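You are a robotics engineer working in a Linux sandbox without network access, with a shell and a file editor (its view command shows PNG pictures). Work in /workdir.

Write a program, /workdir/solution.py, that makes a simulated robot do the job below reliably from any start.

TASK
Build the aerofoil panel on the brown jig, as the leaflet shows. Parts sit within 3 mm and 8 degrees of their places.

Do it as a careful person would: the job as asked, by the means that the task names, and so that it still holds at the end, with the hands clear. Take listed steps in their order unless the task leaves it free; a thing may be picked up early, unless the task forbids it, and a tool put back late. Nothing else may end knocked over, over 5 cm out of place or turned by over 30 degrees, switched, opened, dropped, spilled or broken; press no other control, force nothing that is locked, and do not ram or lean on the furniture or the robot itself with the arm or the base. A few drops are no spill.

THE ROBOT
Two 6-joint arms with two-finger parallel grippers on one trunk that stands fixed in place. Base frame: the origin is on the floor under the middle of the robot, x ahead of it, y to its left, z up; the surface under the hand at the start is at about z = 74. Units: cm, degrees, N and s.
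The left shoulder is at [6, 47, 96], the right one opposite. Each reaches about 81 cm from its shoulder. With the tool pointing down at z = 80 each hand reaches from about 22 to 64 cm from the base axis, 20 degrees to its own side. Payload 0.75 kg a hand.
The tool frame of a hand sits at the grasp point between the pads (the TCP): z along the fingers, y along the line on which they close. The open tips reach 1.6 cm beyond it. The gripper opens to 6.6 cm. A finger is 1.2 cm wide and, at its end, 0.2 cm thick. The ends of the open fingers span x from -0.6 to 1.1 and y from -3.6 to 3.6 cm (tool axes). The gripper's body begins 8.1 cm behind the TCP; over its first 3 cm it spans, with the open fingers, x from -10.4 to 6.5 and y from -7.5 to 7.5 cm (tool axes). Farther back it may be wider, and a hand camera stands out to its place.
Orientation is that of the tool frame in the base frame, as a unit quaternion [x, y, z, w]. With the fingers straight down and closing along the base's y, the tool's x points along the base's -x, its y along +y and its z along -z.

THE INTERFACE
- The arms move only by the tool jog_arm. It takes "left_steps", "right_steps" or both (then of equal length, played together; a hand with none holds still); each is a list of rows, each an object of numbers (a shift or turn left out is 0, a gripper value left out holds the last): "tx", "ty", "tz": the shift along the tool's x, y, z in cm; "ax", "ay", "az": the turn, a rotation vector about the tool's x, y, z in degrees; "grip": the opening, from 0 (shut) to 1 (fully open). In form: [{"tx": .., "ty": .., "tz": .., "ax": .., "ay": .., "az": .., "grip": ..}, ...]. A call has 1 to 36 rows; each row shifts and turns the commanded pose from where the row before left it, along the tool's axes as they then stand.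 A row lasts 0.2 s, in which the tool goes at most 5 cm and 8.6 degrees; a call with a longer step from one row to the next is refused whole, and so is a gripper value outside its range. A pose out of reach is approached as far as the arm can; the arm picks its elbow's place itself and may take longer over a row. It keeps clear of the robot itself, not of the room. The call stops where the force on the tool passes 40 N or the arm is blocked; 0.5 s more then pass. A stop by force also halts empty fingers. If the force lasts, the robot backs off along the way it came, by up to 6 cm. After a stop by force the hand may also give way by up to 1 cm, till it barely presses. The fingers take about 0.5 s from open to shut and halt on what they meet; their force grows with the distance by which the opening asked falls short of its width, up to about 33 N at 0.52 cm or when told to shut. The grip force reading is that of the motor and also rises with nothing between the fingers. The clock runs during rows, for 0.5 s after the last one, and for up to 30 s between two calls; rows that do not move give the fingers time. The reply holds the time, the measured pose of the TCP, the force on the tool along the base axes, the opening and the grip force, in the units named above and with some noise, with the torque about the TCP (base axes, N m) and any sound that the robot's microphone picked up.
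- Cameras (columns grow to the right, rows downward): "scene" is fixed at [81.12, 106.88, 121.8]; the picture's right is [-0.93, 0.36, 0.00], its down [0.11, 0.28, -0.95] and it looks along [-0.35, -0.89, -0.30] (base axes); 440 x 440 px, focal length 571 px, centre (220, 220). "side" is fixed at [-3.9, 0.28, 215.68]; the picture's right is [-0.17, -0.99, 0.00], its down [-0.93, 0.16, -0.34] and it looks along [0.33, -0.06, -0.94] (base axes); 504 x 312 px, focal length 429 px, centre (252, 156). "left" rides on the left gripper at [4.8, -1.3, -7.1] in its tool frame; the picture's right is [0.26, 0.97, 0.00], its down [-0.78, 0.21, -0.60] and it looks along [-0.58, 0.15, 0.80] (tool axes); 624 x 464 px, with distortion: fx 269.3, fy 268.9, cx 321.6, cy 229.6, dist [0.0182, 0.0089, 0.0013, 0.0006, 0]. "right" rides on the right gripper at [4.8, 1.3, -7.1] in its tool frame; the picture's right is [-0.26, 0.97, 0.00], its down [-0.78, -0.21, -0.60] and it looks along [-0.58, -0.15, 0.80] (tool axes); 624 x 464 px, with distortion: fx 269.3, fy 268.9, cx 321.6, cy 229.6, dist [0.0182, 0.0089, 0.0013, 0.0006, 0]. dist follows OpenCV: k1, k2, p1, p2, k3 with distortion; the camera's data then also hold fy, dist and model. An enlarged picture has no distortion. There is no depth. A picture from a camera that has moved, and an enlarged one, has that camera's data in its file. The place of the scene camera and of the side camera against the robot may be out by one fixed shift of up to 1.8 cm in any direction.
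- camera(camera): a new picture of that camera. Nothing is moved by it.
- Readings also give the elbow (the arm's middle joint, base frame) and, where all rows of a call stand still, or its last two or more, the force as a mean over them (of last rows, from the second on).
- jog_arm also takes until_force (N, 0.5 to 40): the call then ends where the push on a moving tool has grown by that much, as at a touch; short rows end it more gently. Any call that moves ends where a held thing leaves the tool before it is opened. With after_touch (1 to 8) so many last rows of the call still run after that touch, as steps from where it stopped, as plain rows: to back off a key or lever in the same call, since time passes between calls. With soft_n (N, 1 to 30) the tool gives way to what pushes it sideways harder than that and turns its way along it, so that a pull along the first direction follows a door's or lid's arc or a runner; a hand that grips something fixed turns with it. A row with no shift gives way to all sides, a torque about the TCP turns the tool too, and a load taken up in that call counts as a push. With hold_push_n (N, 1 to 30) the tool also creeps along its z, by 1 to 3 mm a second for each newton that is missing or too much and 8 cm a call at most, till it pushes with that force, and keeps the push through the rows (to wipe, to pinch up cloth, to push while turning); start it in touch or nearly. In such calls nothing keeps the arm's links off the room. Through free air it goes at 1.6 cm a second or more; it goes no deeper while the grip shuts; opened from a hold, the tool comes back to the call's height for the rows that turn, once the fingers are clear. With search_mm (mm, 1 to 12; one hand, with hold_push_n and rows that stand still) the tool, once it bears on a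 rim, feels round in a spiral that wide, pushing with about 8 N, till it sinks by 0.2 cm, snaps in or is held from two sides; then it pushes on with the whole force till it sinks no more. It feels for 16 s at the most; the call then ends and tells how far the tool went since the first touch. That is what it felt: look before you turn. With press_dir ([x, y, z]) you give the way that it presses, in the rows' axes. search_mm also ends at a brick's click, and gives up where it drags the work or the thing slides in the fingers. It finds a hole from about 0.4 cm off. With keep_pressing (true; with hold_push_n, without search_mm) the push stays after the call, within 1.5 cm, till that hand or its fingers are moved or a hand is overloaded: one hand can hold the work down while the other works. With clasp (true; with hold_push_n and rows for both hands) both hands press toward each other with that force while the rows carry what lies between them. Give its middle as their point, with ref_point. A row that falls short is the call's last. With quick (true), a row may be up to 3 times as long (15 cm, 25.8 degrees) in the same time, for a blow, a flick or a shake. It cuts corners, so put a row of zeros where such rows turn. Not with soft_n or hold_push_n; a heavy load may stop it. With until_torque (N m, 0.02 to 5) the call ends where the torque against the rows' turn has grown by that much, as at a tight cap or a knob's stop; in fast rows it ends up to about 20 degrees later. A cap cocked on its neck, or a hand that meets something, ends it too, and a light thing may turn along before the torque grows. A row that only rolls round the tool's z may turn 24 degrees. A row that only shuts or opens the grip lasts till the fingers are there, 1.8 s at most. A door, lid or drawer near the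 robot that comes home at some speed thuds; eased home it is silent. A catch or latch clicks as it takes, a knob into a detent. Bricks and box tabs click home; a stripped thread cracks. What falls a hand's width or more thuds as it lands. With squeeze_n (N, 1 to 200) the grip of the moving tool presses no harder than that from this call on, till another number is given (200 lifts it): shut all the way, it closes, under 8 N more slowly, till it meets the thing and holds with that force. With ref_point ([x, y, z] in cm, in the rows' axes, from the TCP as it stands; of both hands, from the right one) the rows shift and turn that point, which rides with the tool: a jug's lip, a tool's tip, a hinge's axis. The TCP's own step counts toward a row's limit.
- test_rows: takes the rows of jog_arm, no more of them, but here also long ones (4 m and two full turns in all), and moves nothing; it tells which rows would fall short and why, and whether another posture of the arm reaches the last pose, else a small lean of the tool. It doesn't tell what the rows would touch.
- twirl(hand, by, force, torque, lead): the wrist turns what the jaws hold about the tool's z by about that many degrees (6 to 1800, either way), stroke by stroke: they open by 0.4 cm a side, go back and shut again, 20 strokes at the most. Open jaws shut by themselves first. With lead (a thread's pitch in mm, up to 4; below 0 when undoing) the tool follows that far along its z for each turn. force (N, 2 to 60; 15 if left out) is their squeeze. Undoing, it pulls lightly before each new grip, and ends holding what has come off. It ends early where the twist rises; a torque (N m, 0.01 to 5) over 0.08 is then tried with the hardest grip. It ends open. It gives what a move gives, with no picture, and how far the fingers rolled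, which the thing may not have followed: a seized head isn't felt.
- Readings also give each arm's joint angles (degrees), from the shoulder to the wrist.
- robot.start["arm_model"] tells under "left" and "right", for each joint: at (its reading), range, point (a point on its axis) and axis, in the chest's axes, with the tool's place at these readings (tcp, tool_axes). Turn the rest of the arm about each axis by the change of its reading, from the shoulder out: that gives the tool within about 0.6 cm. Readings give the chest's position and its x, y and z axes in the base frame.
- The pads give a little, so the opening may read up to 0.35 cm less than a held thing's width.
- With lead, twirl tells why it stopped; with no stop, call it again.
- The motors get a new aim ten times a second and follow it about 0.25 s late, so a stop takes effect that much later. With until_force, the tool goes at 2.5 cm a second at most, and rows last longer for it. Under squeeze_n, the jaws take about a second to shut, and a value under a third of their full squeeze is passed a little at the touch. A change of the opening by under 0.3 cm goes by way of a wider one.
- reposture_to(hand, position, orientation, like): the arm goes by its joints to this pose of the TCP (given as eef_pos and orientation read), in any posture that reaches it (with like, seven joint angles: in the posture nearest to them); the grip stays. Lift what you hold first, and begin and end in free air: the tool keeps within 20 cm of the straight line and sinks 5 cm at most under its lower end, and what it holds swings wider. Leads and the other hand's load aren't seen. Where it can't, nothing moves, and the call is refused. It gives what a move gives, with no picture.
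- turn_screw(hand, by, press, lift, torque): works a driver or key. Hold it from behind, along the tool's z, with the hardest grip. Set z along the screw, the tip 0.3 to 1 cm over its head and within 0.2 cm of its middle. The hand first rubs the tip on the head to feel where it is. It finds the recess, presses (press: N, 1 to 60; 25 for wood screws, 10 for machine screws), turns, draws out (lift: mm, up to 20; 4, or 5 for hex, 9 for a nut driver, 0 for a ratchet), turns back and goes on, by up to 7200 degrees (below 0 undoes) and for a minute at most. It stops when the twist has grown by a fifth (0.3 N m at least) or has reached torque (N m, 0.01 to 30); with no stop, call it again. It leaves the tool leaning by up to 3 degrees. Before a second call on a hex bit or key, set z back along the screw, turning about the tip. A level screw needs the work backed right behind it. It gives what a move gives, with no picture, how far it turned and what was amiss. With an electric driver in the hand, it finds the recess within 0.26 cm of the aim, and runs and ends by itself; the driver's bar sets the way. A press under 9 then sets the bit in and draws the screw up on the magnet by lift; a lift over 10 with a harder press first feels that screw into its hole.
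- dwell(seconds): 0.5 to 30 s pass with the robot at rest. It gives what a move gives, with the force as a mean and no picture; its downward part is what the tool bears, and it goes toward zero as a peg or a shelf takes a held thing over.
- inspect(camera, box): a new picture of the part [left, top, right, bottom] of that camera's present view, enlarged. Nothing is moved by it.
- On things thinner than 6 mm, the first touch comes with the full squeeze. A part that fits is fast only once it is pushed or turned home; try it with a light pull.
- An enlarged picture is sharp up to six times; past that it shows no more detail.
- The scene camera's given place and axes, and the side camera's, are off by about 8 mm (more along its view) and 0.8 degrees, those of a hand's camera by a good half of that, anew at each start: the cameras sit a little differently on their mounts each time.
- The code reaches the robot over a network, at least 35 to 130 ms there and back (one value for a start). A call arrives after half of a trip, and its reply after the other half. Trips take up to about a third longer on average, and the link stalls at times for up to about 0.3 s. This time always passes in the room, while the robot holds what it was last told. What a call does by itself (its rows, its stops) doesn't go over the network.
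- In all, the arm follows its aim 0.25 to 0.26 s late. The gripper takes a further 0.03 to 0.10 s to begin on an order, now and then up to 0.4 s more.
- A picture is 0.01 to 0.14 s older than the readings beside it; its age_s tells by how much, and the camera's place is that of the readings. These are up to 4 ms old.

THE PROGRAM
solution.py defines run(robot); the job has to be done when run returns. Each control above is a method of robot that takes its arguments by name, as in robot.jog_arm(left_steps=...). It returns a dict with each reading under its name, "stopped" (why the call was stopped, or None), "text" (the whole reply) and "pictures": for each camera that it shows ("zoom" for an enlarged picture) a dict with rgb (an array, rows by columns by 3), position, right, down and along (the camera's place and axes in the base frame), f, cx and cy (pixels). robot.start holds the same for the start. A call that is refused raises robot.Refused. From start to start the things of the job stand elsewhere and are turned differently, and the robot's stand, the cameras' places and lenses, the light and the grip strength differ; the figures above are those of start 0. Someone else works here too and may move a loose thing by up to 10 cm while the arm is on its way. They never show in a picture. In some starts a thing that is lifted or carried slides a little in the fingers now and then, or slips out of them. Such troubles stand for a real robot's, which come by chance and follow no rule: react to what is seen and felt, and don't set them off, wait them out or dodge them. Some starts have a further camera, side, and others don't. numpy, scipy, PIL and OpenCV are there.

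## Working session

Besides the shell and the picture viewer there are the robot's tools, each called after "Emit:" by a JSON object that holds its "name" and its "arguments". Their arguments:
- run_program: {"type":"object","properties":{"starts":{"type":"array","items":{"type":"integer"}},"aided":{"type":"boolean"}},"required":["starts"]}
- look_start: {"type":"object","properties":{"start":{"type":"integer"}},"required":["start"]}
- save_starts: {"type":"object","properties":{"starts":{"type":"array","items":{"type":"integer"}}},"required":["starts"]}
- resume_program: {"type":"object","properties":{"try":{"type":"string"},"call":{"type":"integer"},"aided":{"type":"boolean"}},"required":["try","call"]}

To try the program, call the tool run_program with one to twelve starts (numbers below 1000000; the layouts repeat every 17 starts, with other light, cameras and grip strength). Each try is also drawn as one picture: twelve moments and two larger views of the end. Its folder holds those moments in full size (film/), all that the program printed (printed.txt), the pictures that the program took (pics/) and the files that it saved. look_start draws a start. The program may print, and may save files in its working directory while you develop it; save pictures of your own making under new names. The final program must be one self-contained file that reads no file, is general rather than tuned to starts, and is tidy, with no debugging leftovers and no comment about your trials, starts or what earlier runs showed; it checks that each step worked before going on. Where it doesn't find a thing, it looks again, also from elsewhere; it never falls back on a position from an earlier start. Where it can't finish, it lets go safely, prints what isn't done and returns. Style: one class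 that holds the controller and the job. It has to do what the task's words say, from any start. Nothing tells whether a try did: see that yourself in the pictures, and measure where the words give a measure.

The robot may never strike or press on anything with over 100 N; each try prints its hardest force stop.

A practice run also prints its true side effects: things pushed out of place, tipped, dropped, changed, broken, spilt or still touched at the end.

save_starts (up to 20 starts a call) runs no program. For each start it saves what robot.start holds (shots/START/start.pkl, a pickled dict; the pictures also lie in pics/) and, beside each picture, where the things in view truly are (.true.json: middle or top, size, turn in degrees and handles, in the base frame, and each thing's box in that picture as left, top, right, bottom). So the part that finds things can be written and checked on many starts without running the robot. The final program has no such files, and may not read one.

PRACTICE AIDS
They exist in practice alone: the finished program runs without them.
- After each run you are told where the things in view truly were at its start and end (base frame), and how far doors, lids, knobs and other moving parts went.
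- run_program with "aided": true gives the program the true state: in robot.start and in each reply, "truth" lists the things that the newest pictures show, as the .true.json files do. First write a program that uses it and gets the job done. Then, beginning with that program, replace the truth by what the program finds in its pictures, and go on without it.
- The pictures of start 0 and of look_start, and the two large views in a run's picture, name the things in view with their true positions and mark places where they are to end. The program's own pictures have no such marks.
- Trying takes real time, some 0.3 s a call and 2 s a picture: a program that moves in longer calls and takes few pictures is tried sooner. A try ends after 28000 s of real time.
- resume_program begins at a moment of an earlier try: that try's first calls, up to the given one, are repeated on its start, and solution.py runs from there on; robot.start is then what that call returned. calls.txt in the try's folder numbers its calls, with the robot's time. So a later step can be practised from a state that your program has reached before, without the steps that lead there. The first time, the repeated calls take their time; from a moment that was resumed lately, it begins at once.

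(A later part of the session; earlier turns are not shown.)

```bash
cd /workdir && cat src/x1.py src/y_debug.py && cat src/c_arm.py && cat src/d_shapes.py
```

```text
import base64, zlib


def f2(v, n=2):
    return '[' + ' '.join(f'{x:.{n}f}'.replace('0.', '.', 1) if abs(x) < 1 else f'{x:.{n}f}' for x in np.ravel(v)) + ']'


class Exp(PanelBuilder):
    """Logs everything into trace.txt, and scenes into log.pkl."""
    def __init__(self, robot):
        if STATE:
            fake = dict(f=1, cx=1, cy=1, right=[1, 0, 0], down=[0, 1, 0], along=[0, 0, 1], position=[0, 0, 0], rgb=np.zeros((9, 9, 3)))
            robot.start = dict(robot.start, pictures=dict(left=fake, right=fake))
        super().__init__(robot)
        self.scenes, self.trace, self.depth, self.log = {}, open('trace.txt', 'w'), 0, []
        self.snaps, self.out, self.inject, self.step, self.matches = {}, '', None, None, []
        self.chance = np.random.default_rng(int(abs(self.left.q).sum() * 100))
        self.drops = [int(self.chance.choice(g)) for g in DROPS]
    def say(self, *a):
        print(f'{self.robot.n:4d}', ' ' * self.depth, *a, file=self.trace, flush=True)
    def rel(self, T):
        v = log6(inv(self.jig.place) @ T); return f2(v[:3]) + f2(v[3:], 1)
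    def drive(self, arm, aims, rest=0, width=None, **o):
        q0, a0 = arm.q.copy(), arm.aim.copy()
        if arm.held and not self.other(arm).held and width is None and self.step in self.drops and apart(arm.forward(q0), arm.forward(aims[-1]))[0] > 4.5 and self.chance.random() < .55: self.inject = arm.span
        try:
            super().drive(arm, aims, rest, width, **o)
        except Failed:
            self.say('STOP', [s for s in self.robot.last['text'].split('\n') if 'reach' in s or 'stop' in s or 'heard' in s]); raise
        finally:
            self.log.append(dict(n=self.robot.n, arm=arm.name, q0=q0, a0=a0, q=arm.q.copy(), aim=arm.aim.copy(), slack=arm.slack.copy(), rest=rest, rows=len(aims), held=arm.held is not None, adrift=arm.adrift, force=self.robot.last[arm.name + "_force"], width=arm.width, tool=arm.tool(), strain=-arm.strain()[2], text=self.robot.last['text']))
        if width is not None and not len(aims): self.say('grip', arm.name[0], width, '->', arm.width, self.robot.last[arm.name + '_gripper_force'])
    def look(self, arm):
        view = super().look(arm); view.n = self.robot.n; self.keep(view); return view
    def keep(self, view):
        self.scenes[view.n] = dict(camera=view.camera, arm=view.arm.name, mount=view.arm.mount, width=view.arm.width, jig=self.jig.place, ref=len(self.reference.edges),
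                                   hold=view.arm.hold if view.arm.held else None, bodies=[(a.width, a.body.place) for a in self.arms],
                                   things=[(t.kind.name, t.place, t.seat is not None, self.holder(t) is not None) for t in self.things if t.kind],
                                   fixtures={k: getattr(self, k).place for k in ('leaflet', 'rack', 'stand')})
    def calibrate(self, view, start=None):
        fit, c0 = view.fit, view.camera
        def spy(*a): self.fitted = fit(*a); return self.fitted
        view.fit = spy; ok = super().calibrate(view, start); view.fit = fit; self.keep(view); f = self.fitted; d = log6(inv(c0) @ view.camera)
        if not ok or (self.rack.place is not None and (f.share < .6 or abs(d[:3]).max() > .12)): self.say('cal', view.arm.name[0], ok, f'{f.share:.2f}', f.count, f2(d))
        return ok
    def match(self, *a):
        r = super().match(*a); self.matches.append(r); return r
    def track(self, views, thing, frame, *sigmas):
        view, b, self.matches = views[0], thing.place, []
        ok = super().track(views, thing, frame, *sigmas)
        q, s, p = next((m for m in self.matches if m[2] is thing.place), max(self.matches, key=lambda m: m[0] + m[1])); d = log6(inv(frame) @ p @ inv(b) @ frame)
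        for v in views: self.keep(v)
        self.say('track', view.arm.name[0], 'ok' if ok else 'FAILED', f2([s, q]), f2(d[:3]) + f2(d[3:], 1), '@', self.rel(thing.place)); return ok
    def call(self, name, **a):
        rows = a.get('left_steps') or a.get('right_steps')
        if self.inject and rows and len(rows) >= 5:
            i = self.chance.integers(len(rows) - 4); rows[i]['grip'] = min(1., (self.inject + 1.3) / 6.6); rows[i + 3]['grip'] = 0.
            self.drops.remove(self.step); self.say('DROP row', i, 'of', len(rows)); self.out += f' D{self.step}@{self.robot.n}'
        self.inject = None
        return super().call(name, **a)
    def rub(self, arm, size):
        T = arm.tool(); super().rub(arm, size); self.say('rub', size, f2(arm.tool()[:3, 3] - T[:3, 3]))
    def note(self, thing):
        super().note(thing)
        if thing in self.things: self.say('note', thing.kind.name, f'{thing.merit:.2f}', self.rel(thing.place), thing in self.things)
    def find_again(self, view, thing):
        b = thing.place
        try: super().find_again(view, thing)
        finally: self.keep(view); self.say('again', f'{thing.merit:.2f}', f2(log6(inv(b) @ thing.place)))
    def steady(self, arm, goal, *a, **k):
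        n = self.robot.n; super().steady(arm, goal, *a, **k); T = arm.tool()
        self.say('steady', self.robot.n - n, f2(T[:3, 3] - goal[:3, 3]), f2(log6(T @ inv(goal))[3:], 1))
    def lower(self, arm, goal, *a, **k):
        n = len(self.log); super().lower(arm, goal, *a, **k)
        self.say('lower', ' '.join(f2(l['tool'][:3, 3] - goal[:3, 3])[:-1] + f" s{l['strain']:.1f}]" for l in self.log[n:]))
    def misfit(self, thing, place):
        m = super().misfit(thing, place)
        if 0 < m[0] < 9: self.say('misfit', f2(m))
        return m
    def press(self, thing, place):
        self.say('PRESS', thing.kind.name); self.out += ' P'; super().press(thing, place)
    def shove(self, spot, way, d):
        self.say('SHOVE', f2(way), f2(d)); self.out += 'S'; super().shove(spot, way, d)
    def look_at_seat(self, thing):
        self.say('RELOOK', thing.kind.name); self.out += ' L'; return super().look_at_seat(thing)
    def route(self, arm, goal, width):
        t = time.process_time()
        try: r = super().route(arm, goal, width); return r
        finally:
            if time.process_time() - t > 1: self.say('slow route', f'{time.process_time() - t:.1f}')
    def recover(self):
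        e = sys.exc_info()[1]; self.say('RECOVER', repr(e))
        if not isinstance(e, Failed): self.out += ' EXC'; self.say(traceback.format_exc())
        super().recover()
    def get_bearings(self):
        if STATE is True:
            self.restore(pickle.loads(zlib.decompress(base64.b64decode(STATES[min(STATES, key=lambda t: abs(t - self.robot.start['time']))]))))
            for a in self.arms: a.update(self.robot.start); a.adrift, a.parked = True, False
            self.move_hands()
        elif STATE: self.restore(pickle.loads(zlib.decompress(base64.b64decode(STATE))))
        else: super().get_bearings()
    def survey(self):
        if not STATE: super().survey(); self.out += f' s:{self.robot.n}'
    def search(self, kind, count=1):
        if len(self.loose(kind)) < count: self.say('SEARCH', kind.name, count)
        super().search(kind, count)
    def examine(self, spot, kind):
        self.say('EXAMINE', kind.name, f2(carry(inv(self.jig.place), spot), 1)); self.out += ' E'; super().examine(spot, kind)
    def drag_clear(self, thing):
        self.say('DRAG', thing.kind.name, self.rel(thing.place)); self.out += ' G'; super().drag_clear(thing)
    def check_panel(self):
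        self.snaps[20] = self.snapshot(); self.say('=== 20 check'); super().check_panel()
    def fill(self, seat):
        k = self.steps.index(seat)
        if self.filled(seat) or (ONLY and k not in ONLY): return
        self.step = k; self.snaps.setdefault(k, self.snapshot()); n = self.robot.n; self.say(f'=== {k} {seat.name} {seat.place[1, 3]:.1f}')
        try: super().fill(seat)
        finally:
            if self.robot.n - n > 60 or self.failures: self.out += f' {k}:{self.robot.n - n}' + '!' * self.failures
    def snapshot(self):
        arms = [{k: getattr(a, k) for k in 'errors trim slack sag parked adrift aim mount q width'.split()} for a in self.arms]
        return dict(arms=arms, cov=self.covariance, fix={k: getattr(self, k).place for k in ('jig', 'room', 'leaflet', 'rack', 'stand')}, hints=[(k.name, p) for k, p in self.hints],
                    things=[(t.kind.name, t.place, t.merit, None if t.seat is None else self.steps.index(t.seat)) for t in self.things if t.kind], n=self.robot.n)
    def restore(self, s):
        for a, d in zip(self.arms, s['arms']):
            a.__dict__.update(d)
        self.covariance, self.hints, self.robot.n = s['cov'], [(self.kinds[k], p) for k, p in s.get('hints', [])], s['n']
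        for k, T in s['fix'].items(): getattr(self, k).place = T
        for name, T, merit, k in s['things']:
            t = Thing(self.kinds[name].shape, T, self.kinds[name]); t.merit, t.seat = merit, None if k is None else self.steps[k]; self.things.append(t)
            if t.seat and 'rib' in name: self.reference = Shape().add(self.reference, np.eye(4)).add(t.shape, t.seat.place)
        self.move_hands()


def traced(name):
    def f(self, *a):
        arm = a[0]; g = a[-1]
        extra = f"tip{f2(carry(g[0], (.24, 0, 1.62)), 1)} z{f2(g[0][:3, 2], 1)} cam{f2(g[0][:3, 0], 1)}" if isinstance(g, tuple) else ''
        self.say(name.upper(), arm.name, extra); self.depth += 1
        try: return getattr(PanelBuilder, name)(self, *a)
        finally: self.depth -= 1
    f.__name__ = name
    setattr(Exp, name, f)


for _n in ('pick', 'hand_over', 'put_down', 'insert', 'set_aside'): traced(_n)


def run(robot):
    import io, contextlib
    B = Exp(Recorder(robot)); t0 = time.process_time(); text = io.StringIO()
    try:
        with contextlib.redirect_stdout(text): B.build()
    except Exception:
        traceback.print_exc(limit=-3, file=sys.stdout)
    print('jig', f2(B.jig.place[:2, 3], 1), B.out, f'cpu {time.process_time() - t0:.0f}', text.getvalue().strip().split('\n')[-1][:70])
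    pickle.dump(dict(log=B.log, scenes=B.scenes, snaps=B.snaps), open('log.pkl', 'wb'))


import pickle, time, os, sys, traceback
from PIL import Image
np.set_printoptions(precision=2, suppress=True, linewidth=200)


def overlay(view, items, screens=None, scale=1):
    im = cv2.resize(np.clip(view.rgb, 0, 255).astype(np.uint8), None, fx=scale, fy=scale, interpolation=cv2.INTER_CUBIC)
    for k, (shape, place) in enumerate(items):
        scr = np.concatenate([view.fingers] + [carry(T, s.triangles) for s, T in items if T is not place]) if screens is None else screens
        P, _ = view.edges(shape, place, scr, 2.5 / scale)
        for u in (view.pixel(carry(place, P)) + .5) * scale - .5:
            im[int(round(u[1])), int(round(u[0]))] = [(0, 255, 0), (255, 0, 255), (0, 255, 255), (255, 255, 0)][k % 4]
    return im


class Recorder:
    def __init__(self, robot):
        self.robot, self.start, self.n, self.pictures = robot, robot.start, 0, []
    def __getattr__(self, name):
        if name.startswith('__') or name == 'robot':
        f = getattr(self.robot, name)
        if not callable(f) or isinstance(f, type):
            return f
        def g(**k):
            self.n += 1
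            self.last = f(**k)
            return self.last
        return g


# ---------------------------------------------------------------- the arms

class Arm:
    """The geometry of one arm (waist, shoulder, elbow, forearm roll, wrist pitch, tool roll), and its state."""

    USED = [0, 1, 3, 4, 5, 6]
    PLAY = np.array([0.33, 0.8, 0.35, 0.12, 0.12, 0.12])    # how far friction keeps a moving joint behind its aim

    def __init__(self, name, start):
        model = start["arm_model"][name]
        at, point, axis = (np.array(model[key])[self.USED] for key in ("at", "point", "axis"))
        self.name, self.side = name, np.sign(point[1, 1])
        self.signs = np.array([np.sign(axis[0, 2]), 1, 1] * 2)[[0, 1, 2, 3, 4, 0]]
        self.limits = np.sort(np.array(model["range"])[self.USED] * self.signs[:, None], axis=1)
        self.shoulder = point[1] + start["chest position"]
        self.upper = carry(inv(spin("z", at[0] * self.signs[0]) @ spin("y", at[1])), point[2] - point[1]) * [1, 0, 1]
        self.forearm = np.linalg.norm(point[4] - point[2])
        self.hand = np.linalg.norm(model["tcp"] - point[4])
        self.home = shift(30, 42 * self.side, 104) @ pointing()
        self.errors = np.zeros(15)      # of the joints' zeros, the hand's seat and the shoulder's place
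        self.trim = np.eye(4)           # what the last picture added to these, valid near where it was taken
        self.slack = np.zeros(6)        # where in its play each joint's aim stands
        self.sag = np.zeros(6)          # the load as last seen in free air
        self.adrift, self.parked = True, False
        self.held = self.hold = self.anchor = self.span = self.body = None
        self.misses = 0                 # how often the held part did not go in by this grasp
        self.update(start)
        self.aim = self.q.copy()
        self.mount = inv(self.forward(self.q)) @ View(start["pictures"][name]).camera

    def elbow(self, q):
        return shift(*self.shoulder) @ spin("z", q[..., 0]) @ spin("y", q[..., 1]) @ shift(*self.upper)

    def forward(self, q):
        """The tool's pose as the motors read it."""
        wrist = self.elbow(q) @ spin("y", q[..., 2]) @ shift(z=self.forearm)
        return wrist @ spin("z", q[..., 3]) @ spin("y", q[..., 4]) @ spin("z", q[..., 5]) @ shift(z=self.hand)

    def inverse(self, T):
        """Joint angles for poses, elbow up and wrist bent down; not a number where they are out of reach."""
        x, y, z = np.moveaxis(T[..., :3, 3] - self.hand * T[..., :3, 2] - self.shoulder, -1, 0)
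        upper, crank = np.linalg.norm(self.upper), np.arctan2(self.upper[0], self.upper[2])
        cosine = (x * x + y * y + z * z - upper ** 2 - self.forearm ** 2) / (2 * upper * self.forearm)
        bend = np.arccos(np.where(abs(cosine) < 1, cosine, np.nan))
        below = np.arctan2(self.forearm * np.sin(bend), upper + self.forearm * np.cos(bend))
        slope = np.arctan2(np.hypot(x, y), z) - below
        q = np.degrees([np.arctan2(y, x), slope - crank, bend + crank])
        R = inv(spin("z", q[0]) @ spin("y", q[1] + q[2])) @ T
        wrist = np.degrees([np.arctan2(R[..., 1, 2], R[..., 0, 2]), np.arccos(np.clip(R[..., 2, 2], -1, 1)),
                            np.arctan2(R[..., 2, 1], -R[..., 2, 0])])
        return np.moveaxis(np.concatenate([q, wrist]), 0, -1)

    def update(self, reply):
        """Takes the readings, each of them rounded, together to find the joint angles."""
        prefix = self.name + "_"
        read = {key[len(prefix):]: np.array(value) for key, value in reply.items() if key.startswith(prefix)}
        q = read["joint angles"][self.USED] * self.signs + np.r_[np.zeros((1, 6)), np.eye(6) * 0.1]
        tool = pose(read["eef_pos"], Rotation.from_quat(read["orientation"]).as_matrix())
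        misses = np.c_[log6(inv(tool) @ self.forward(q)) / np.repeat([0.012, 0.04], 3),
                       (self.elbow(q)[:, :3, 3] - read["elbow"]) / 0.012, (q - q[0]) / 0.035]
        self.q = q[0] - 0.1 * np.linalg.lstsq((misses[1:] - misses[0]).T, misses[0], rcond=None)[0]
        self.width = float(read["grip_width"])

    def calibrated(self, q, errors):
        return pose(errors[..., 12:]) @ self.forward(q + errors[..., :6]) @ exp6(errors[..., 6:12])

    def tool(self, q=None):
        """Where the fingers truly are at these joint readings."""
        return self.trim @ self.calibrated(self.q if q is None else q, self.errors)

    def joints(self, tool):
        """The joint readings at which the fingers truly are at this pose."""
        plain = pose(-self.errors[12:]) @ inv(self.trim) @ tool @ inv(exp6(self.errors[6:12]))
        return self.inverse(plain) - self.errors[:6]

    def room(self, q):
        """By how many degrees a posture stays inside the joints' ranges, short of a straight elbow or wrist."""
        low, high = self.limits[:, 0].copy(), self.limits[:, 1].copy()
        low[2:5], high[3] = (28, -115, 10), 115
        return np.nan_to_num(np.minimum(q - low, high - q).min(-1), nan=-99.0)

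    def droop(self, q):
        """How far the aim has to stand off each joint for it to bear the arm's weight."""
        heights = (self.forward(q + np.r_[np.zeros((1, 6)), np.eye(6)]) @ shift(z=-10))[:, 2, 3]
        return (heights[1:] - heights[0]) * [0, 1.38, 0.93, 5.7, 4, 0]

    def load(self):
        """How far the aim stands off each joint beyond what weight and friction account for."""
        return self.aim - self.slack - self.droop(self.q) - self.q

    def strain(self):
        """How far beyond the hand its aim lies because it bears on something."""
        return self.forward(self.q + self.load() - self.sag)[:3, 3] - self.forward(self.q)[:3, 3]

    def grips(self, width):
        return max(width - 0.55, 0.4 * width) < self.width < width + 0.4

    def spine(self, q):
        """Points along the forearm (eight) and on to the hand's body."""
        elbow, tool = self.elbow(q)[..., :3, 3], self.forward(q)
        wrist, body = (tool[..., :3, 3] - back * tool[..., :3, 2] for back in (self.hand, 10))
        return np.moveaxis(np.concatenate([np.linspace(elbow, wrist, 8), np.linspace(wrist, body, 4)[1:]]), 0, -2)


def elbow_room(one, q_one, other, q_other):
    """The room between the forearm of either arm and the other arm."""
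    distances = np.linalg.norm(one.spine(q_one)[..., None, :] - other.spine(q_other)[..., None, :, :], axis=-1)
    distances[..., 8:, 8:] = np.inf
    return distances.min((-1, -2)) - 11


# ---------------------------------------------------------------- the things (x along the chord, y along the span)

TABLE = 74.0
BOARD = 1.85                                  # the jig's thickness; its origin is the middle of its top
STATIONS = np.array([-16.2, -11.5, -6.9, -2.3, 2.3, 6.9, 11.5, 16.2])
TABS = (-5.4, 5.2)


def fingers(width):
    """The ends of the two fingers in the tool's frame; the picture shows only their outline."""
    shape = Shape()
    for s in (-1, 1):
        shape.loft(rectangle((-0.26, 0.74), (s * width / 2, s * (width / 2 + 0.18)), 1.62),
                   rectangle((-1.73, 1.58), (s * (width / 2 + 0.41), s * (width / 2 + 1.97)), -2.5), rims=(True, False))
    shape.sharp[:] = False
    return shape


def finger_screens(width):
    shape = Shape()
    for s in (-1, 1):
        shape.loft(rectangle((-0.3, 0.8), (s * (width / 2 - 0.02), s * (width / 2 + 0.24)), 1.68),
                   rectangle((-3.7, 2.8), (s * (width / 2 + 0.83), s * (width / 2 + 3.9)), -7.0), solid=False)
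        shape.box((-1, 3.05), (s * (width / 2 + 0.88), s * (width / 2 + 2.5)), (-7, -5.1), solid=False)
    return shape.triangles


def opened(width, by=1.4):
    return np.round(np.minimum(width + by, 6.6), 1)


@lru_cache(None)
def gripper(width):
    """The hand as solids. All but the ends of the fingers are grown by the room that they need."""
    shape = Shape()
    shape.triangles = finger_screens(width)
    for s in (-1, 1):
        rings = [rectangle(x, (s * (width / 2 + inner), s * (width / 2 + outer)), z) for z, x, inner, outer in
                 ((1.62, (-0.26, 0.74), 0, 0.18), (-2.5, (-1.8, 1.65), 0.3, 2.0), (-8, (-4.0, 3.2), 0.3, 4.0))]
        shape.add_solid(rings[0] + rings[1]).add_solid(rings[1] + rings[2])
    for x, y, z in ((span(0, 3.1), span(0, 8.3), (-11.6, -7.0)), ((2.5, 7.2), span(0, 3.0), (-11, -5.8)),
                    ((-11.6, -3), span(0, 3.2), (-15.4, -8.9)), (span(0, 3.9), span(0, 3.9), (-25, -11))):
        shape.add_solid(rectangle(x, y, z[0]) + rectangle(x, y, z[1]))
    return shape


def jig():
    shape = Shape().box(span(0, 9.47), span(0, 18.96), (-BOARD, 0), True, caps=(False, False))
    for y in STATIONS:
        half = 0.34 if abs(y) > 16 else 0.24
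        for x in TABS:
            shape.loft(rectangle(span(x, 0.75), span(y, half), -0.19),
                       rectangle(span(x, 0.84), span(y, half + 0.09), 0),
                       caps=(False, False), rims=("foot", True), hollow=True, seams=False)
    shape.prism([(-8.5, 0), (-7.53, 0), (-8.11, 0.38), (-8.58, 0.38)], span(0, 16.5))
    for x in (-2.2, 1.8):
        shape.box(span(x, 0.15), span(0, 1.2), (0, 0.46), True)
    for end in (-1, 1):
        for s in (-1, 1):
            shape.loft(rectangle((-3.28 + s * 0.425, -3.28 + s), (end * 16.68, end * 18.3), 0),
                       rectangle((-3.28 + s * 0.6, -3.28 + s), (end * 16.68, end * 18.3), 0.71), rims=("foot", True))
        shape.loft(rectangle(span(-3.28, 0.44), (end * 17.65, end * 18.4), 0),
                   rectangle(span(-3.28, 0.44), (end * 17.8, end * 18.4), 0.71), rims=("foot", True))
    return shape


NOSE = [(-3.87, 2.59), (-4.77, 2.55), (-5.9, 2.37), (-6.87, 2.08), (-7.49, 1.83), (-8.07, 1.4), (-8.27, 0.93),
        (-8.07, 0.52), (-7.49, 0.16), (-6.75, 0)]


def rib(half, holes):
    def tab(x):
        return [(x - 0.71, 0), (x - 0.71, -0.95), (x - 0.56, -1.1), (x + 0.56, -1.1), (x + 0.71, -0.95), (x + 0.71, 0)]

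    lower_notch = [(-3.87, 0), (-3.72, 0.15), (-3.72, 0.8), (-2.86, 0.8), (-2.86, 0.15), (-2.71, 0)]
    tail = [(8.73, 0), (8.73, 0.28), (6.2, 1.02)]
    tube_notch = [(3.51, 1.7), (3.36, 1.56), (3.36, 0.98), (2.5, 0.98), (2.5, 1.8), (2.35, 1.96)]
    back = [(0.7, 2.24), (-1.0, 2.46)]
    upper_notch = [(-2.71, 2.58), (-2.86, 2.43), (-2.86, 1.8), (-3.72, 1.8), (-3.72, 2.44)]
    profile = NOSE + tab(TABS[0]) + lower_notch + tab(TABS[1]) + tail + tube_notch + back + upper_notch
    shape = Shape().prism(profile, span(0, half), solid=False)
    for ring in ([p for p in profile if p[1] >= 0], tab(TABS[0]), tab(TABS[1])):
        shape.add_solid([(x, y, z) for x, z in ring for y in span(0, half)])
    ring = circle(0, 0, 1, 14)
    for x, z, radius, length in holes:
        hole = ring * radius + [x, z] + np.sign(ring[:, :1]) * [length, 0]
        shape.prism(hole, span(0, half), caps=(False, False), hollow=True, seams=False)
    return shape


def nose_block():
    """Its origin lies 6 cm before the jig's."""
    profile = [(2.08, 0), (2.23, 0.15), (2.23, 2.59)] + [(x + 6, z) for x, z in NOSE[1:]]
    shape = Shape().prism([(x, max(z, 0.12)) for x, z in profile], span(0, 2.05))
    return shape.add_solid(rectangle((-0.8, 2.1), span(0, 1.9), 0) + [(0, 0, 1)])


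def pitot():
    mast = [rectangle((-0.46, 1.25), span(0, 0.29), z) for z in (2.3, 4.58)]
    shape = nose_block().loft(*mast, rims=(False, True))
    ring = circle(0, 4.3, 0.15, 12)
    return shape.loft([(-3.45, *p) for p in ring], [(-0.46, *p) for p in ring], rims=(False, False))


def tray():
    def ring(x, y, z):
        return rectangle(span(0, x), span(0, y), z)

    bare = dict(caps=(False, False), solid=False)
    shape = Shape().add_solid(ring(1.69, 2.04, 1.55) + ring(1.69, 2.04, 0.25) + ring(1.55, 1.9, 0))
    shape.loft(ring(1.69, 2.04, 0.25), ring(1.69, 2.04, 1.55), **bare)
    shape.loft(ring(1.55, 1.9, 0), ring(1.69, 2.04, 0.25), rims=(True, False), **bare)
    shape.loft(ring(0.63, 1.19, 0), ring(0.63, 1.19, 1.39), rims=(True, False), hollow=True, **bare)
    shape.loft(ring(0.63, 1.19, 1.39), ring(0.77, 1.33, 1.55), hollow=True, **bare)
    for inner, outer in ((ring(0.77, 1.33, 1.549), ring(1.69, 2.04, 1.55)),
                         (ring(0.63, 1.19, 0), ring(1.55, 1.9, 0.001))):
        shape.loft(inner, outer, rims=(False, False), seams=False, **bare)
    return shape


def servo():
    shape = Shape().box(span(0, 0.595), span(0, 1.15), (0, 2.28)).box(span(0, 0.595), span(0, 1.59), (1.58, 1.79))
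    ring = circle(0, 0.56, 0.575)
    shape.loft(level(ring, 2.28), level(ring, 2.66), rims=("foot", True))
    return shape.loft(level(ring, 2.86), level(ring, 3.03))


def spar():
    return Shape().box(span(0, 0.4), span(0, 17.6), span(0, 0.4))


def tube():
    return Shape().prism(circle(0, 0, 0.4, 24), span(0, 17.6))


def rack():
    """Its origin is the middle of its top."""
    return Shape().box(span(0, 7.0), span(0, 10.4), (-1.6, 0), True)


def stand():
    """The two bars that the spars lie on, with their pegs. Its origin is the middle between their tops."""
    shape = Shape()
    for y in (-11, 11):
        shape.box(span(0, 4.4), span(y, 0.8), (-1.2, 0), True)
        for x in (-3.65, -2.35, -0.65, 0.65, 2.35, 3.65):
            shape.box(span(x, 0.14), span(y, 0.8), (0, 0.6), True)
    return shape


def leaflet():
    """Its origin is the middle of its front foot; only its front shows edges."""
    front = np.array([(0, -21, 0.45), (0, 21, 0.45), (14.7, 21, 26.1), (14.7, -21, 26.1)])
    shape = Shape().loft(front, front + [0.15, 0, -0.1], solid=False)
    return shape.add_solid([(x, y, z) for x, z in ((-0.1, 0), (-0.1, 0.5), (14.7, 26.3), (30, 0)) for y in (-21, 21)])


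def trunk():
    """The slab that the arms stand on, in the base frame."""
    return Shape().add_solid([(x, y, z) for x in (-20, 17.5) for y in (-70, 70) for z in (60, 84)])


def room():
    """The table, the other work on its left half and the wall at its right end, in the jig's frame."""
    shape = Shape().add_solid([(x, y, z) for x in (-26, 44) for y in (-56, 130) for z in (-9, -BOARD)])
    shape.add_solid([(x, y, z) for x in (-26, 44) for y in (47.5, 130) for z in (-9, 0.8)])
    return shape.add_solid([(x, y, z) for x in (-90, 44) for y in (-70, -55.3) for z in (-9, 70)])
```

```bash
cd /workdir && cat src/e_core.py; ls -d runs/04[0-5]* | tr '\n' ' '; ls runs/045*/ | head -20; ls -t dev | head
```

```text
class Failed(Exception):
    """A step did not work."""


TROUBLE = Failed, ArithmeticError, IndexError, ValueError, cv2.error     # also those of pictures that make no sense


class PanelBuilder:
    RELAY = 12      # what a change of hands costs in a plan

    def __init__(self, robot):
        self.robot = robot
        self.right, self.left = self.arms = Arm("right", robot.start), Arm("left", robot.start)
        self.jig, self.board, self.fittings = Thing(jig()), Shape(), Shape()
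        self.board.add_solid(self.jig.shape.solids[0][0])
        self.fittings.solids = self.jig.shape.solids[1:]
        self.room, self.trunk, self.leaflet = Thing(room()), Thing(trunk(), np.eye(4)), Thing(leaflet())
        self.rack, self.stand = Thing(rack()), Thing(stand())
        for arm in self.arms:
            arm.body = Thing(gripper(6.6), arm.tool())
        self.things = [self.jig, self.room, self.trunk, self.leaflet, self.rack, self.stand,
                       self.right.body, self.left.body]
        self.kinds, self.steps, self.known_pairs = kinds(), leaflet_steps(), {}
        self.hints = []         # kinds of parts, each with a spot that is worth a closer look
        self.failures = 0       # in the present step
        self.tried = []         # the arms and grasps that it has reached with
        self.reference = self.jig.shape
        self.random = np.random.default_rng(0)
        per_arm = [2.0] * 6 + [0.12] * 3 + [0.4] * 3 + [0.1] * 3
        self.covariance = np.diag(np.array(per_arm * 2 + [5.0, 5.0, 5.0]) ** 2)

    # ------------------------------------------------------------ calls

    def call(self, name, **arguments):
        try:
            reply = getattr(self.robot, name)(**arguments)
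        except self.robot.Refused as refusal:
            raise Failed(f"a call was refused: {refusal}")
        for arm in self.arms:
            arm.update(reply)
        self.move_hands()
        return reply

    def move_hands(self):
        """Brings the places of the hands, and of what they hold, up to date."""
        for arm in self.arms:
            arm.body.shape, arm.body.place = gripper(opened(arm.width, 0)), arm.tool()
            if arm.held:
                arm.held.place = arm.tool() @ arm.hold

    def holder(self, thing):
        return next((arm for arm in self.arms if arm.held is thing), None)

    def other(self, arm):
        return self.arms[1 - self.arms.index(arm)]

    def drive(self, arm, aims, rest=0, width=None, **options):
        """Leads an arm's aim through joint postures, a row for each, and rests for some rows."""
        tools = arm.forward(np.r_[[arm.aim], np.reshape(aims, (-1, 6)), np.zeros((0, 6))])
        steps = np.r_[log6(inv(tools[:-1]) @ tools[1:]) if len(aims) else np.zeros((0, 6)), np.zeros((rest, 6))]
        rows = [dict(zip(("tx", "ty", "tz", "ax", "ay", "az"), map(float, step))) for step in steps]
        if width is not None:
            rows[0]["grip"] = float(np.clip(width / 6.6, 0, 1))
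        for first in range(0, len(rows), 36):
            reply = self.call("jog_arm", **{arm.name + "_steps": rows[first:first + 36]}, **options)
            if "the robot's body" in reply["text"]:
                self.trunk.place = shift(0.5) @ self.trunk.place    # it needs more room than was thought
            if reply["stopped"] or "out of reach" in reply["text"]:
                arm.aim, arm.slack, arm.adrift, arm.parked = arm.q + arm.droop(arm.q), np.zeros(6), True, False
                raise Failed(f"the {arm.name} arm did not finish a move: {reply['stopped'] or 'out of reach'}")
        for aim in aims:
            arm.aim, arm.slack, arm.parked = aim, np.clip(arm.slack + aim - arm.aim, -Arm.PLAY, Arm.PLAY), False

    def pin(self, arm):
        """Rows only shift the aim; where it is in doubt, this sets it outright, a little above the hand."""
        arm.aim, arm.slack = arm.q + arm.droop(arm.q) - [0, 1.5, 0, 0, 0, 0], -Arm.PLAY * [0, 1, 0, 0, 0, 0]
        tool = arm.forward(arm.aim)
        self.call("reposture_to", hand=arm.name, position=tool[:3, 3].tolist(),
                  like=np.insert(arm.aim * arm.signs, 2, 0).tolist(),
                  orientation=Rotation.from_matrix(tool[:3, :3]).as_quat().tolist())
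        arm.adrift = False

    @staticmethod
    def spaced(arm, corners, step=3.0, turn=6.0):
        """Postures along straight lines in the joints, close enough together to be rows."""
        path = []
        for a, b in zip(corners[:-1], corners[1:]):
            tools = arm.forward(np.linspace(a, b, 11))
            distance, angle = apart(tools[:-1], tools[1:])
            count = int(np.ceil(max(10 * distance.max() / step, 10 * angle.max() / turn, abs(b - a).max() / 8, 1e-3)))
            path.extend(np.linspace(a, b, count + 1)[1:])

    def follow(self, arm, postures, load, **options):
        """Takes the joints through postures, each aimed ahead by what its weight, a load and its friction swallow."""
        slack, last, aims = arm.slack, arm.q, []
        for q in postures:
            slack = np.where(abs(q - last) > 0.04, Arm.PLAY * np.sign(q - last), slack)
            aims.append(q + arm.droop(q) + load + slack)
            last = np.where(abs(q - last) > 0.04, q, last)
        self.drive(arm, self.spaced(arm, [arm.aim] + aims, 4.5, 8), **options)

    def clearance(self, shape, places, skip=(), far=1.5):
        """How near a shape comes to the things at each of its places, up to far."""
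        others = [thing for thing in self.things if thing not in skip and thing.place is not None]
        rooms = [thing.shape.clearance(shape, inv(thing.place) @ places, far) for thing in others]
        return np.min([np.full(len(places), far)] + rooms, 0)

    def free_room(self, arm, tools, width=None):
        """The clearance of a hand and of what it holds."""
        skip = (arm.held, arm.body)
        room = self.clearance(gripper(opened(arm.width if width is None else width, 0)), tools, skip)
        other = self.other(arm)
        room = np.fmin(room, elbow_room(arm, arm.joints(tools), other, other.q))
        return room if arm.held is None else np.minimum(room, self.clearance(arm.held.shape, tools @ arm.hold, skip))

    def route(self, arm, goal, width):
        """Postures that lead a hand to a goal through free air: straight if it can be, else over a net of others."""
        nodes = np.array([arm.q, goal])
        ends = arm.tool(nodes)
        rooms = self.free_room(arm, ends, width)

        def free(postures):
            tools = arm.tool(postures)
            distance, angle = apart(ends[:, None], tools)
            need = np.minimum((rooms[:, None] - 0.15 + 0.08 * distance + 0.008 * angle).min(0), 1.2)
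            return self.free_room(arm, tools, width) >= need

        if rooms[1] < 0:
            raise Failed(f"there is no room for the {arm.name} hand at a pose")
        if free(self.spaced(arm, nodes, 1.5, 4)).all():
            return nodes
        back = np.array([3, 7, 12])
        drawn_back = arm.joints(np.r_[backed(ends[:, None], back), ends[:, None] @ shift(z=-back),
                                      shift(z=back) @ ends[:, None]])
        others = np.r_[drawn_back.reshape(-1, 6), [(q[0], -5, 100, 0, 80, q[5]) for q in nodes],
                       np.repeat(nodes, 15, 0) + self.random.normal(0, [5, 4, 7, 8, 8, 12], (30, 6)),
                       np.linspace(*nodes, 60)
                       + self.random.normal([0, -8, 0, 0, 0, 0], [14, 8, 10, 10, 12, 25], (60, 6))]
        others = others[arm.room(others) > 0]
        nodes = np.r_[nodes, others[free(others)]]
        lengths, checked = np.linalg.norm((nodes[:, None] - nodes) * [1, 1, 0.8, 0.4, 0.5, 0.3], axis=2) + 4, set()
        for _ in range(250):
            path = shortest_path(lengths, 0, 1)[1]
            if not path:
                break
            leg = next((leg for leg in zip(path[:-1], path[1:]) if leg not in checked), None)
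            if leg is None:
                return nodes[path]
            checked.add(leg)
            if not free(self.spaced(arm, nodes[list(leg)], 1.5, 4)).all():
                lengths[leg] = lengths[leg[::-1]] = np.inf
        raise Failed(f"the {arm.name} arm has no free way")

    def travel(self, arm, goal, rest=2, width=None):
        if arm.adrift:
            self.pin(arm)
        arm.trim = np.eye(4)
        posture = arm.joints(goal)
        if arm.room(posture) < -2:
            raise Failed(f"a pose is out of the {arm.name} arm's reach")
        if width is not None and width < arm.width - 0.3:
            self.grip(arm, width)
        self.follow(arm, self.spaced(arm, self.route(arm, posture, width)), 0, rest=rest, width=width)
        arm.sag = arm.load()
        if arm.held:
            self.check_grip(arm)

    def grip(self, arm, width):
        self.drive(arm, [], 1, width)

    # ------------------------------------------------------------ looking

    def look(self, arm):
        view = View(self.robot.camera(camera=arm.name)["pictures"][arm.name])
        view.arm, view.q, view.camera = arm, arm.q.copy(), arm.tool() @ arm.mount
        view.fingers, view.free = carry(inv(arm.mount), arm.body.shape.triangles), view.valid.copy()
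        for triangle in view.pixel(view.fingers):
            cv2.fillConvexPoly(view.free, np.clip(triangle, -3000, 3000).astype(np.int32), 0)
        return view

    def screens(self, view, but=None):
        """The triangles of all things but one, in a camera's frame."""
        others = [thing for thing in self.things if thing not in (but, view.arm.body) and thing.place is not None]
        return np.concatenate([view.fingers] + [carry(inv(view.camera) @ thing.place, thing.shape.triangles)
                                                for thing in others])

    def seat_camera(self, arm, view):
        """Finds the camera's true place on the hand from the outline of the open fingers."""
        shape, expected, nothing = fingers(arm.width), inv(arm.mount), np.zeros((0, 3, 3))
        across = np.arange(-1.4, 1.41, 0.07)
        places = expected @ shift(*grid(across, across, np.arange(-1.6, 1.61, 0.2)))
        start = places[view.scores(view.edges(shape, expected, nothing, 6), places, 2).argmax()]
        fit = view.fit(shape, expected, doubt(0.5, 0.3), nothing, (5, 3, 2), start)
        if fit.share > 0.6:
            arm.mount = inv(fit.place)
        return fit.share > 0.6

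    def calibrate(self, view, start=None):
        """Finds the jig in a picture and learns from it how the arm differs from its readings."""
        arm, first = view.arm, 15 * self.arms.index(view.arm)
        nudges = np.r_[np.zeros((1, 18)), np.eye(18) * 0.01]
        cameras = arm.calibrated(view.q, arm.errors + nudges[:, :15]) @ arm.mount
        places = inv(cameras) @ self.jig.place @ shift(nudges[:, 15], nudges[:, 16]) @ spin("z", nudges[:, 17])
        expected, J = places[0], np.zeros((6, 33))
        J[:, np.r_[first:first + 15, 30:33]] = log6(inv(expected) @ places[1:]).T / 0.01
        A = adjoint(inv(expected))
        spread = J @ self.covariance @ J.T + A @ doubt(0.04, 0.08) @ A.T
        screens = self.screens(view, self.jig)
        place, left_over, share, _, count = view.fit(self.reference, expected, spread, screens, (5, 3, 2), start)
        if share < 0.45 or count < 40:
            return False
        gain = self.covariance @ J.T @ np.linalg.inv(spread)
        change = gain @ log6(inv(expected) @ place)
        self.covariance = self.covariance - gain @ (spread - left_over) @ gain.T
        for k, each in enumerate(self.arms):
            each.errors = each.errors + change[15 * k:15 * k + 15]
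        self.jig.place = self.jig.place @ shift(*change[30:32]) @ spin("z", change[32])
        view.camera = self.jig.place @ inv(place)
        arm.trim = view.camera @ inv(arm.calibrated(view.q, arm.errors) @ arm.mount)
        self.move_hands()
        return True

    def from_above(self, view, z, x=(20, 85), y=(-70, 50), step=0.1):
        """The picture laid out on a level plane: colours, which cells the camera sees, and their places."""
        cells = np.stack(np.meshgrid(np.arange(*x, step), np.arange(*y, step), [z], indexing="ij"), -1)[:, :, 0]
        seen = carry(inv(view.camera), cells)
        pixels = view.pixel(seen)
        visible = (view.sample(view.free, pixels) > 0) & view.inside(pixels) & (seen[..., 2] > 2)
        return np.log(view.sample(view.tone, pixels)), visible, cells

    def find_jig(self, view):
        """The brown board's rough place in the room, and the jig's place in the camera's frame if its slots show."""
        colour, seen, cells = self.from_above(view, TABLE + BOARD)
        red, green, blue = np.moveaxis(colour, 2, 0)
        clipped = red > np.log(272)
        warm = np.where(clipped, red - blue > 0.15, (red - blue > 0.35) & (red - green > 0.05))
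        brown = (seen & warm & (red - green < 0.5)).astype(np.uint8)
        brown = cv2.morphologyEx(brown, cv2.MORPH_CLOSE, np.ones((9, 9), np.uint8))
        brown = cv2.morphologyEx(brown, cv2.MORPH_OPEN, np.ones((35, 35), np.uint8))
        outlines = cv2.findContours(brown, cv2.RETR_EXTERNAL, cv2.CHAIN_APPROX_SIMPLE)[0]
        if not outlines:
            return None, None
        outline = max(outlines, key=cv2.contourArea)
        corners = cells[0, 0, :2] + 0.1 * cv2.boxPoints(cv2.minAreaRect(outline))[:, ::-1]
        short = min(corners[1] - corners[0], corners[2] - corners[1], key=np.linalg.norm)
        yaw = wrap(2 * np.degrees(np.arctan2(short[1], short[0]))) / 2
        rough = shift(*corners.mean(0), TABLE + BOARD) @ spin("z", yaw)
        board = cv2.erode(cv2.fillConvexPoly(0 * brown, cv2.convexHull(outline), 1), np.ones((15, 15), np.uint8))
        dark = cv2.morphologyEx(colour[..., 0], cv2.MORPH_BLACKHAT, np.ones((15, 15), np.uint8)) > 0.35
        _, _, stats, middles = cv2.connectedComponentsWithStats((dark & seen).astype(np.uint8) & board)
        spots = np.array([(*(cells[0, 0, :2] + 0.1 * middle[::-1]), TABLE + BOARD)
                          for middle, stat in zip(middles[1:], stats[1:]) if 25 < stat[4] < 200]).reshape(-1, 3)
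        slots = np.array([(x, y, 0) for x in TABS for y in STATIONS])
        if len(spots) < 10 or cv2.contourArea(outline) < 55000:
            return rough, None
        nearest = np.linalg.norm(carry(rough, slots)[:, None] - spots, axis=2).argmin(1)
        flat = (view.project(spots[nearest]) - view.centre) / view.f
        agree = cv2.findHomography(slots[:, :2], flat, cv2.RANSAC, 2.5 / view.f)[1].ravel() > 0
        if agree.sum() < 10:
            return rough, None
        guess = inv(view.camera) @ rough
        _, turn, move = cv2.solvePnP(slots[agree], flat[agree], np.eye(3), None, cv2.Rodrigues(guess[:3, :3])[0],
                                     guess[:3, 3:].copy(), True)
        return rough, pose(move.ravel(), cv2.Rodrigues(turn)[0])

    def viewpoint(self, arm, target, distance, yaw=0, lean=0, toward=None):
        """A free pose, as near to the wanted one as can be, from which the camera sees a point past the fingers."""
        outward = np.degrees(np.arctan2(*(target - arm.shoulder)[1::-1]))
        toward = outward if toward is None else toward
        turns, leans, towards = grid(np.arange(-180, 180, 20), np.arange(0, 56, 5), [toward, outward])
        costs = abs(turns) / 4 + abs(leans - lean) + 15 * (towards != toward)
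        ahead = arm.mount[:3, 3] * [1, 0, 1] + distance * unit([-0.2, 0, 1])
        poses = pose(target) @ leaning(yaw + turns, leans, towards) @ pose(-ahead)
        good = np.nonzero(arm.room(arm.joints(poses)) > 4)[0]
        for some in np.array_split(good[np.argsort(costs[good])], 12):
            free = some[self.free_room(arm, poses[some], 6.6) > 1.4] if len(some) else some
            if len(free):
                return poses[free[0]]
        raise Failed(f"the {arm.name} arm has no view of a place")

    def park(self, arm):
        """Takes a hand out of the way; if the other hand bars it, that one goes first."""
        if not arm.parked:
            try:
                self.travel(arm, arm.home, 0)
            except Failed:
                self.travel(self.other(arm), self.other(arm).home, 0)
                self.travel(arm, arm.home, 0)
            arm.parked = True

    def picture_of(self, arm, target, distance, *attitude):
        """A picture of a point; if the arm does not get there, it tries from a little elsewhere."""
        for change in (0, 1.5, 3):
            try:
                self.park(self.other(arm))
                spot = target + self.random.normal(size=3) * [change, change, 0]
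                self.travel(arm, self.viewpoint(arm, spot, distance + change, *attitude), width=6.6)
                return self.look(arm)
            except Failed:
                self.recover()
        raise Failed(f"the {arm.name} camera does not get a view of a place")

    def sight_jig(self, arm):
        """Looks over the table, and again at whatever is brown, till the jig shows well enough to calibrate on."""
        for y, x in zip(*grid((-5, -25, 15), (52, 40, 64))):
            target = np.array([x, y, TABLE]) if self.jig.place is None else self.jig.place[:3, 3]
            for _ in range(3):
                try:
                    view = self.picture_of(arm, target, 38)
                except Failed:
                    break
                rough, start = self.find_jig(view)
                if rough is None:
                    break
                if start is not None:
                    self.jig.place = rough if self.jig.place is None else self.jig.place
                    if self.calibrate(view, start):
                        return
                target = rough[:3, 3] + self.random.normal(size=3) * [2, 2, 0]
        raise Failed("the jig was not found")

    def get_bearings(self):
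        """Finds the jig and calibrates both arms on it."""
        for arm in self.arms:
            if not self.seat_camera(arm, View(self.robot.start["pictures"][arm.name])):
                self.park(arm)
                self.seat_camera(arm, self.look(arm))
        for arm in self.arms:
            self.sight_jig(arm)
            self.furnish()
            for y, distance, yaw, lean, toward in ((6, 26, 0, 0, 0), (12, 19, 0, 0, 0), (8, 20, 0, 25, 0),
                                                   (8, 20, 40, 0, 40), (4, 20, 80, 25, 90), (4, 20, 130, 20, 40),
                                                   (8, 19, 180, 35, 0)):
                target = carry(self.jig.place, (0, y * arm.side, 0))
                self.calibrate(self.picture_of(arm, target, distance, -arm.side * yaw, lean, -arm.side * toward))
        along = self.covariance[:, 30:]
        self.covariance = self.covariance - along @ np.linalg.solve(along[30:], along.T)
        self.furnish()

    def furnish(self):
        """Sets the room by the jig, and keeps the hands off the space behind it till the leaflet has been found."""
        self.room.place, self.leaflet.place = self.jig.place, self.jig.place @ shift(12, 0, -BOARD)
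runs/040_start110 runs/041_start114 runs/042_start114 runs/043_start121 runs/043_start122 runs/043_start123 runs/043_start124 runs/043_start125 runs/043_start126 runs/043_start127 runs/043_start128 runs/043_start129 runs/043_start130 runs/043_start131 runs/043_start209 runs/044_start306 runs/044_start307 runs/044_start308 runs/044_start309 runs/044_start310 runs/044_start311 runs/044_start312 runs/044_start313 runs/044_start314 runs/044_start315 runs/044_start316 runs/044_start317 runs/045_start113 runs/045_start130 runs/045_start28 runs/045_start45 runs/045_start62 runs/045_start79 runs/045_start113/:
calls.txt
film
film.png
log.pkl
pics
printed.txt
solution.py
trace.txt

runs/045_start130/:
calls.txt
film
film.png
log.pkl
pics
printed.txt
solution.py
trace.txt

tailpics.py
n9.py
n8.py
n7.py
n6.py
n5.py
n4.py
n3.py
n2.py
n1.py
```

```bash
cd /workdir && cat > dev/us.py <<'E'
import sys,glob,re
for d in sorted(sum((glob.glob(f'runs/{a}*') for a in sys.argv[1:]),[])):
    try: L=open(d+'/trace.txt').read().split('\n')
    except: continue
    on=False;ins=False;out=[]
    for l in L:
        if '=== 17' in l: on=True
        elif '===' in l: on=False
        if on and 'INSERT' in l: ins=True
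        if on and ins and any(k in l for k in ('INSERT','track','lower','rub','steady','misfit','PRESS')): out.append(l[:260])
    if out:
        print('##',d); print('\n'.join(out))
E
python dev/us.py 045 | head -150
```

```text
(no output)
```

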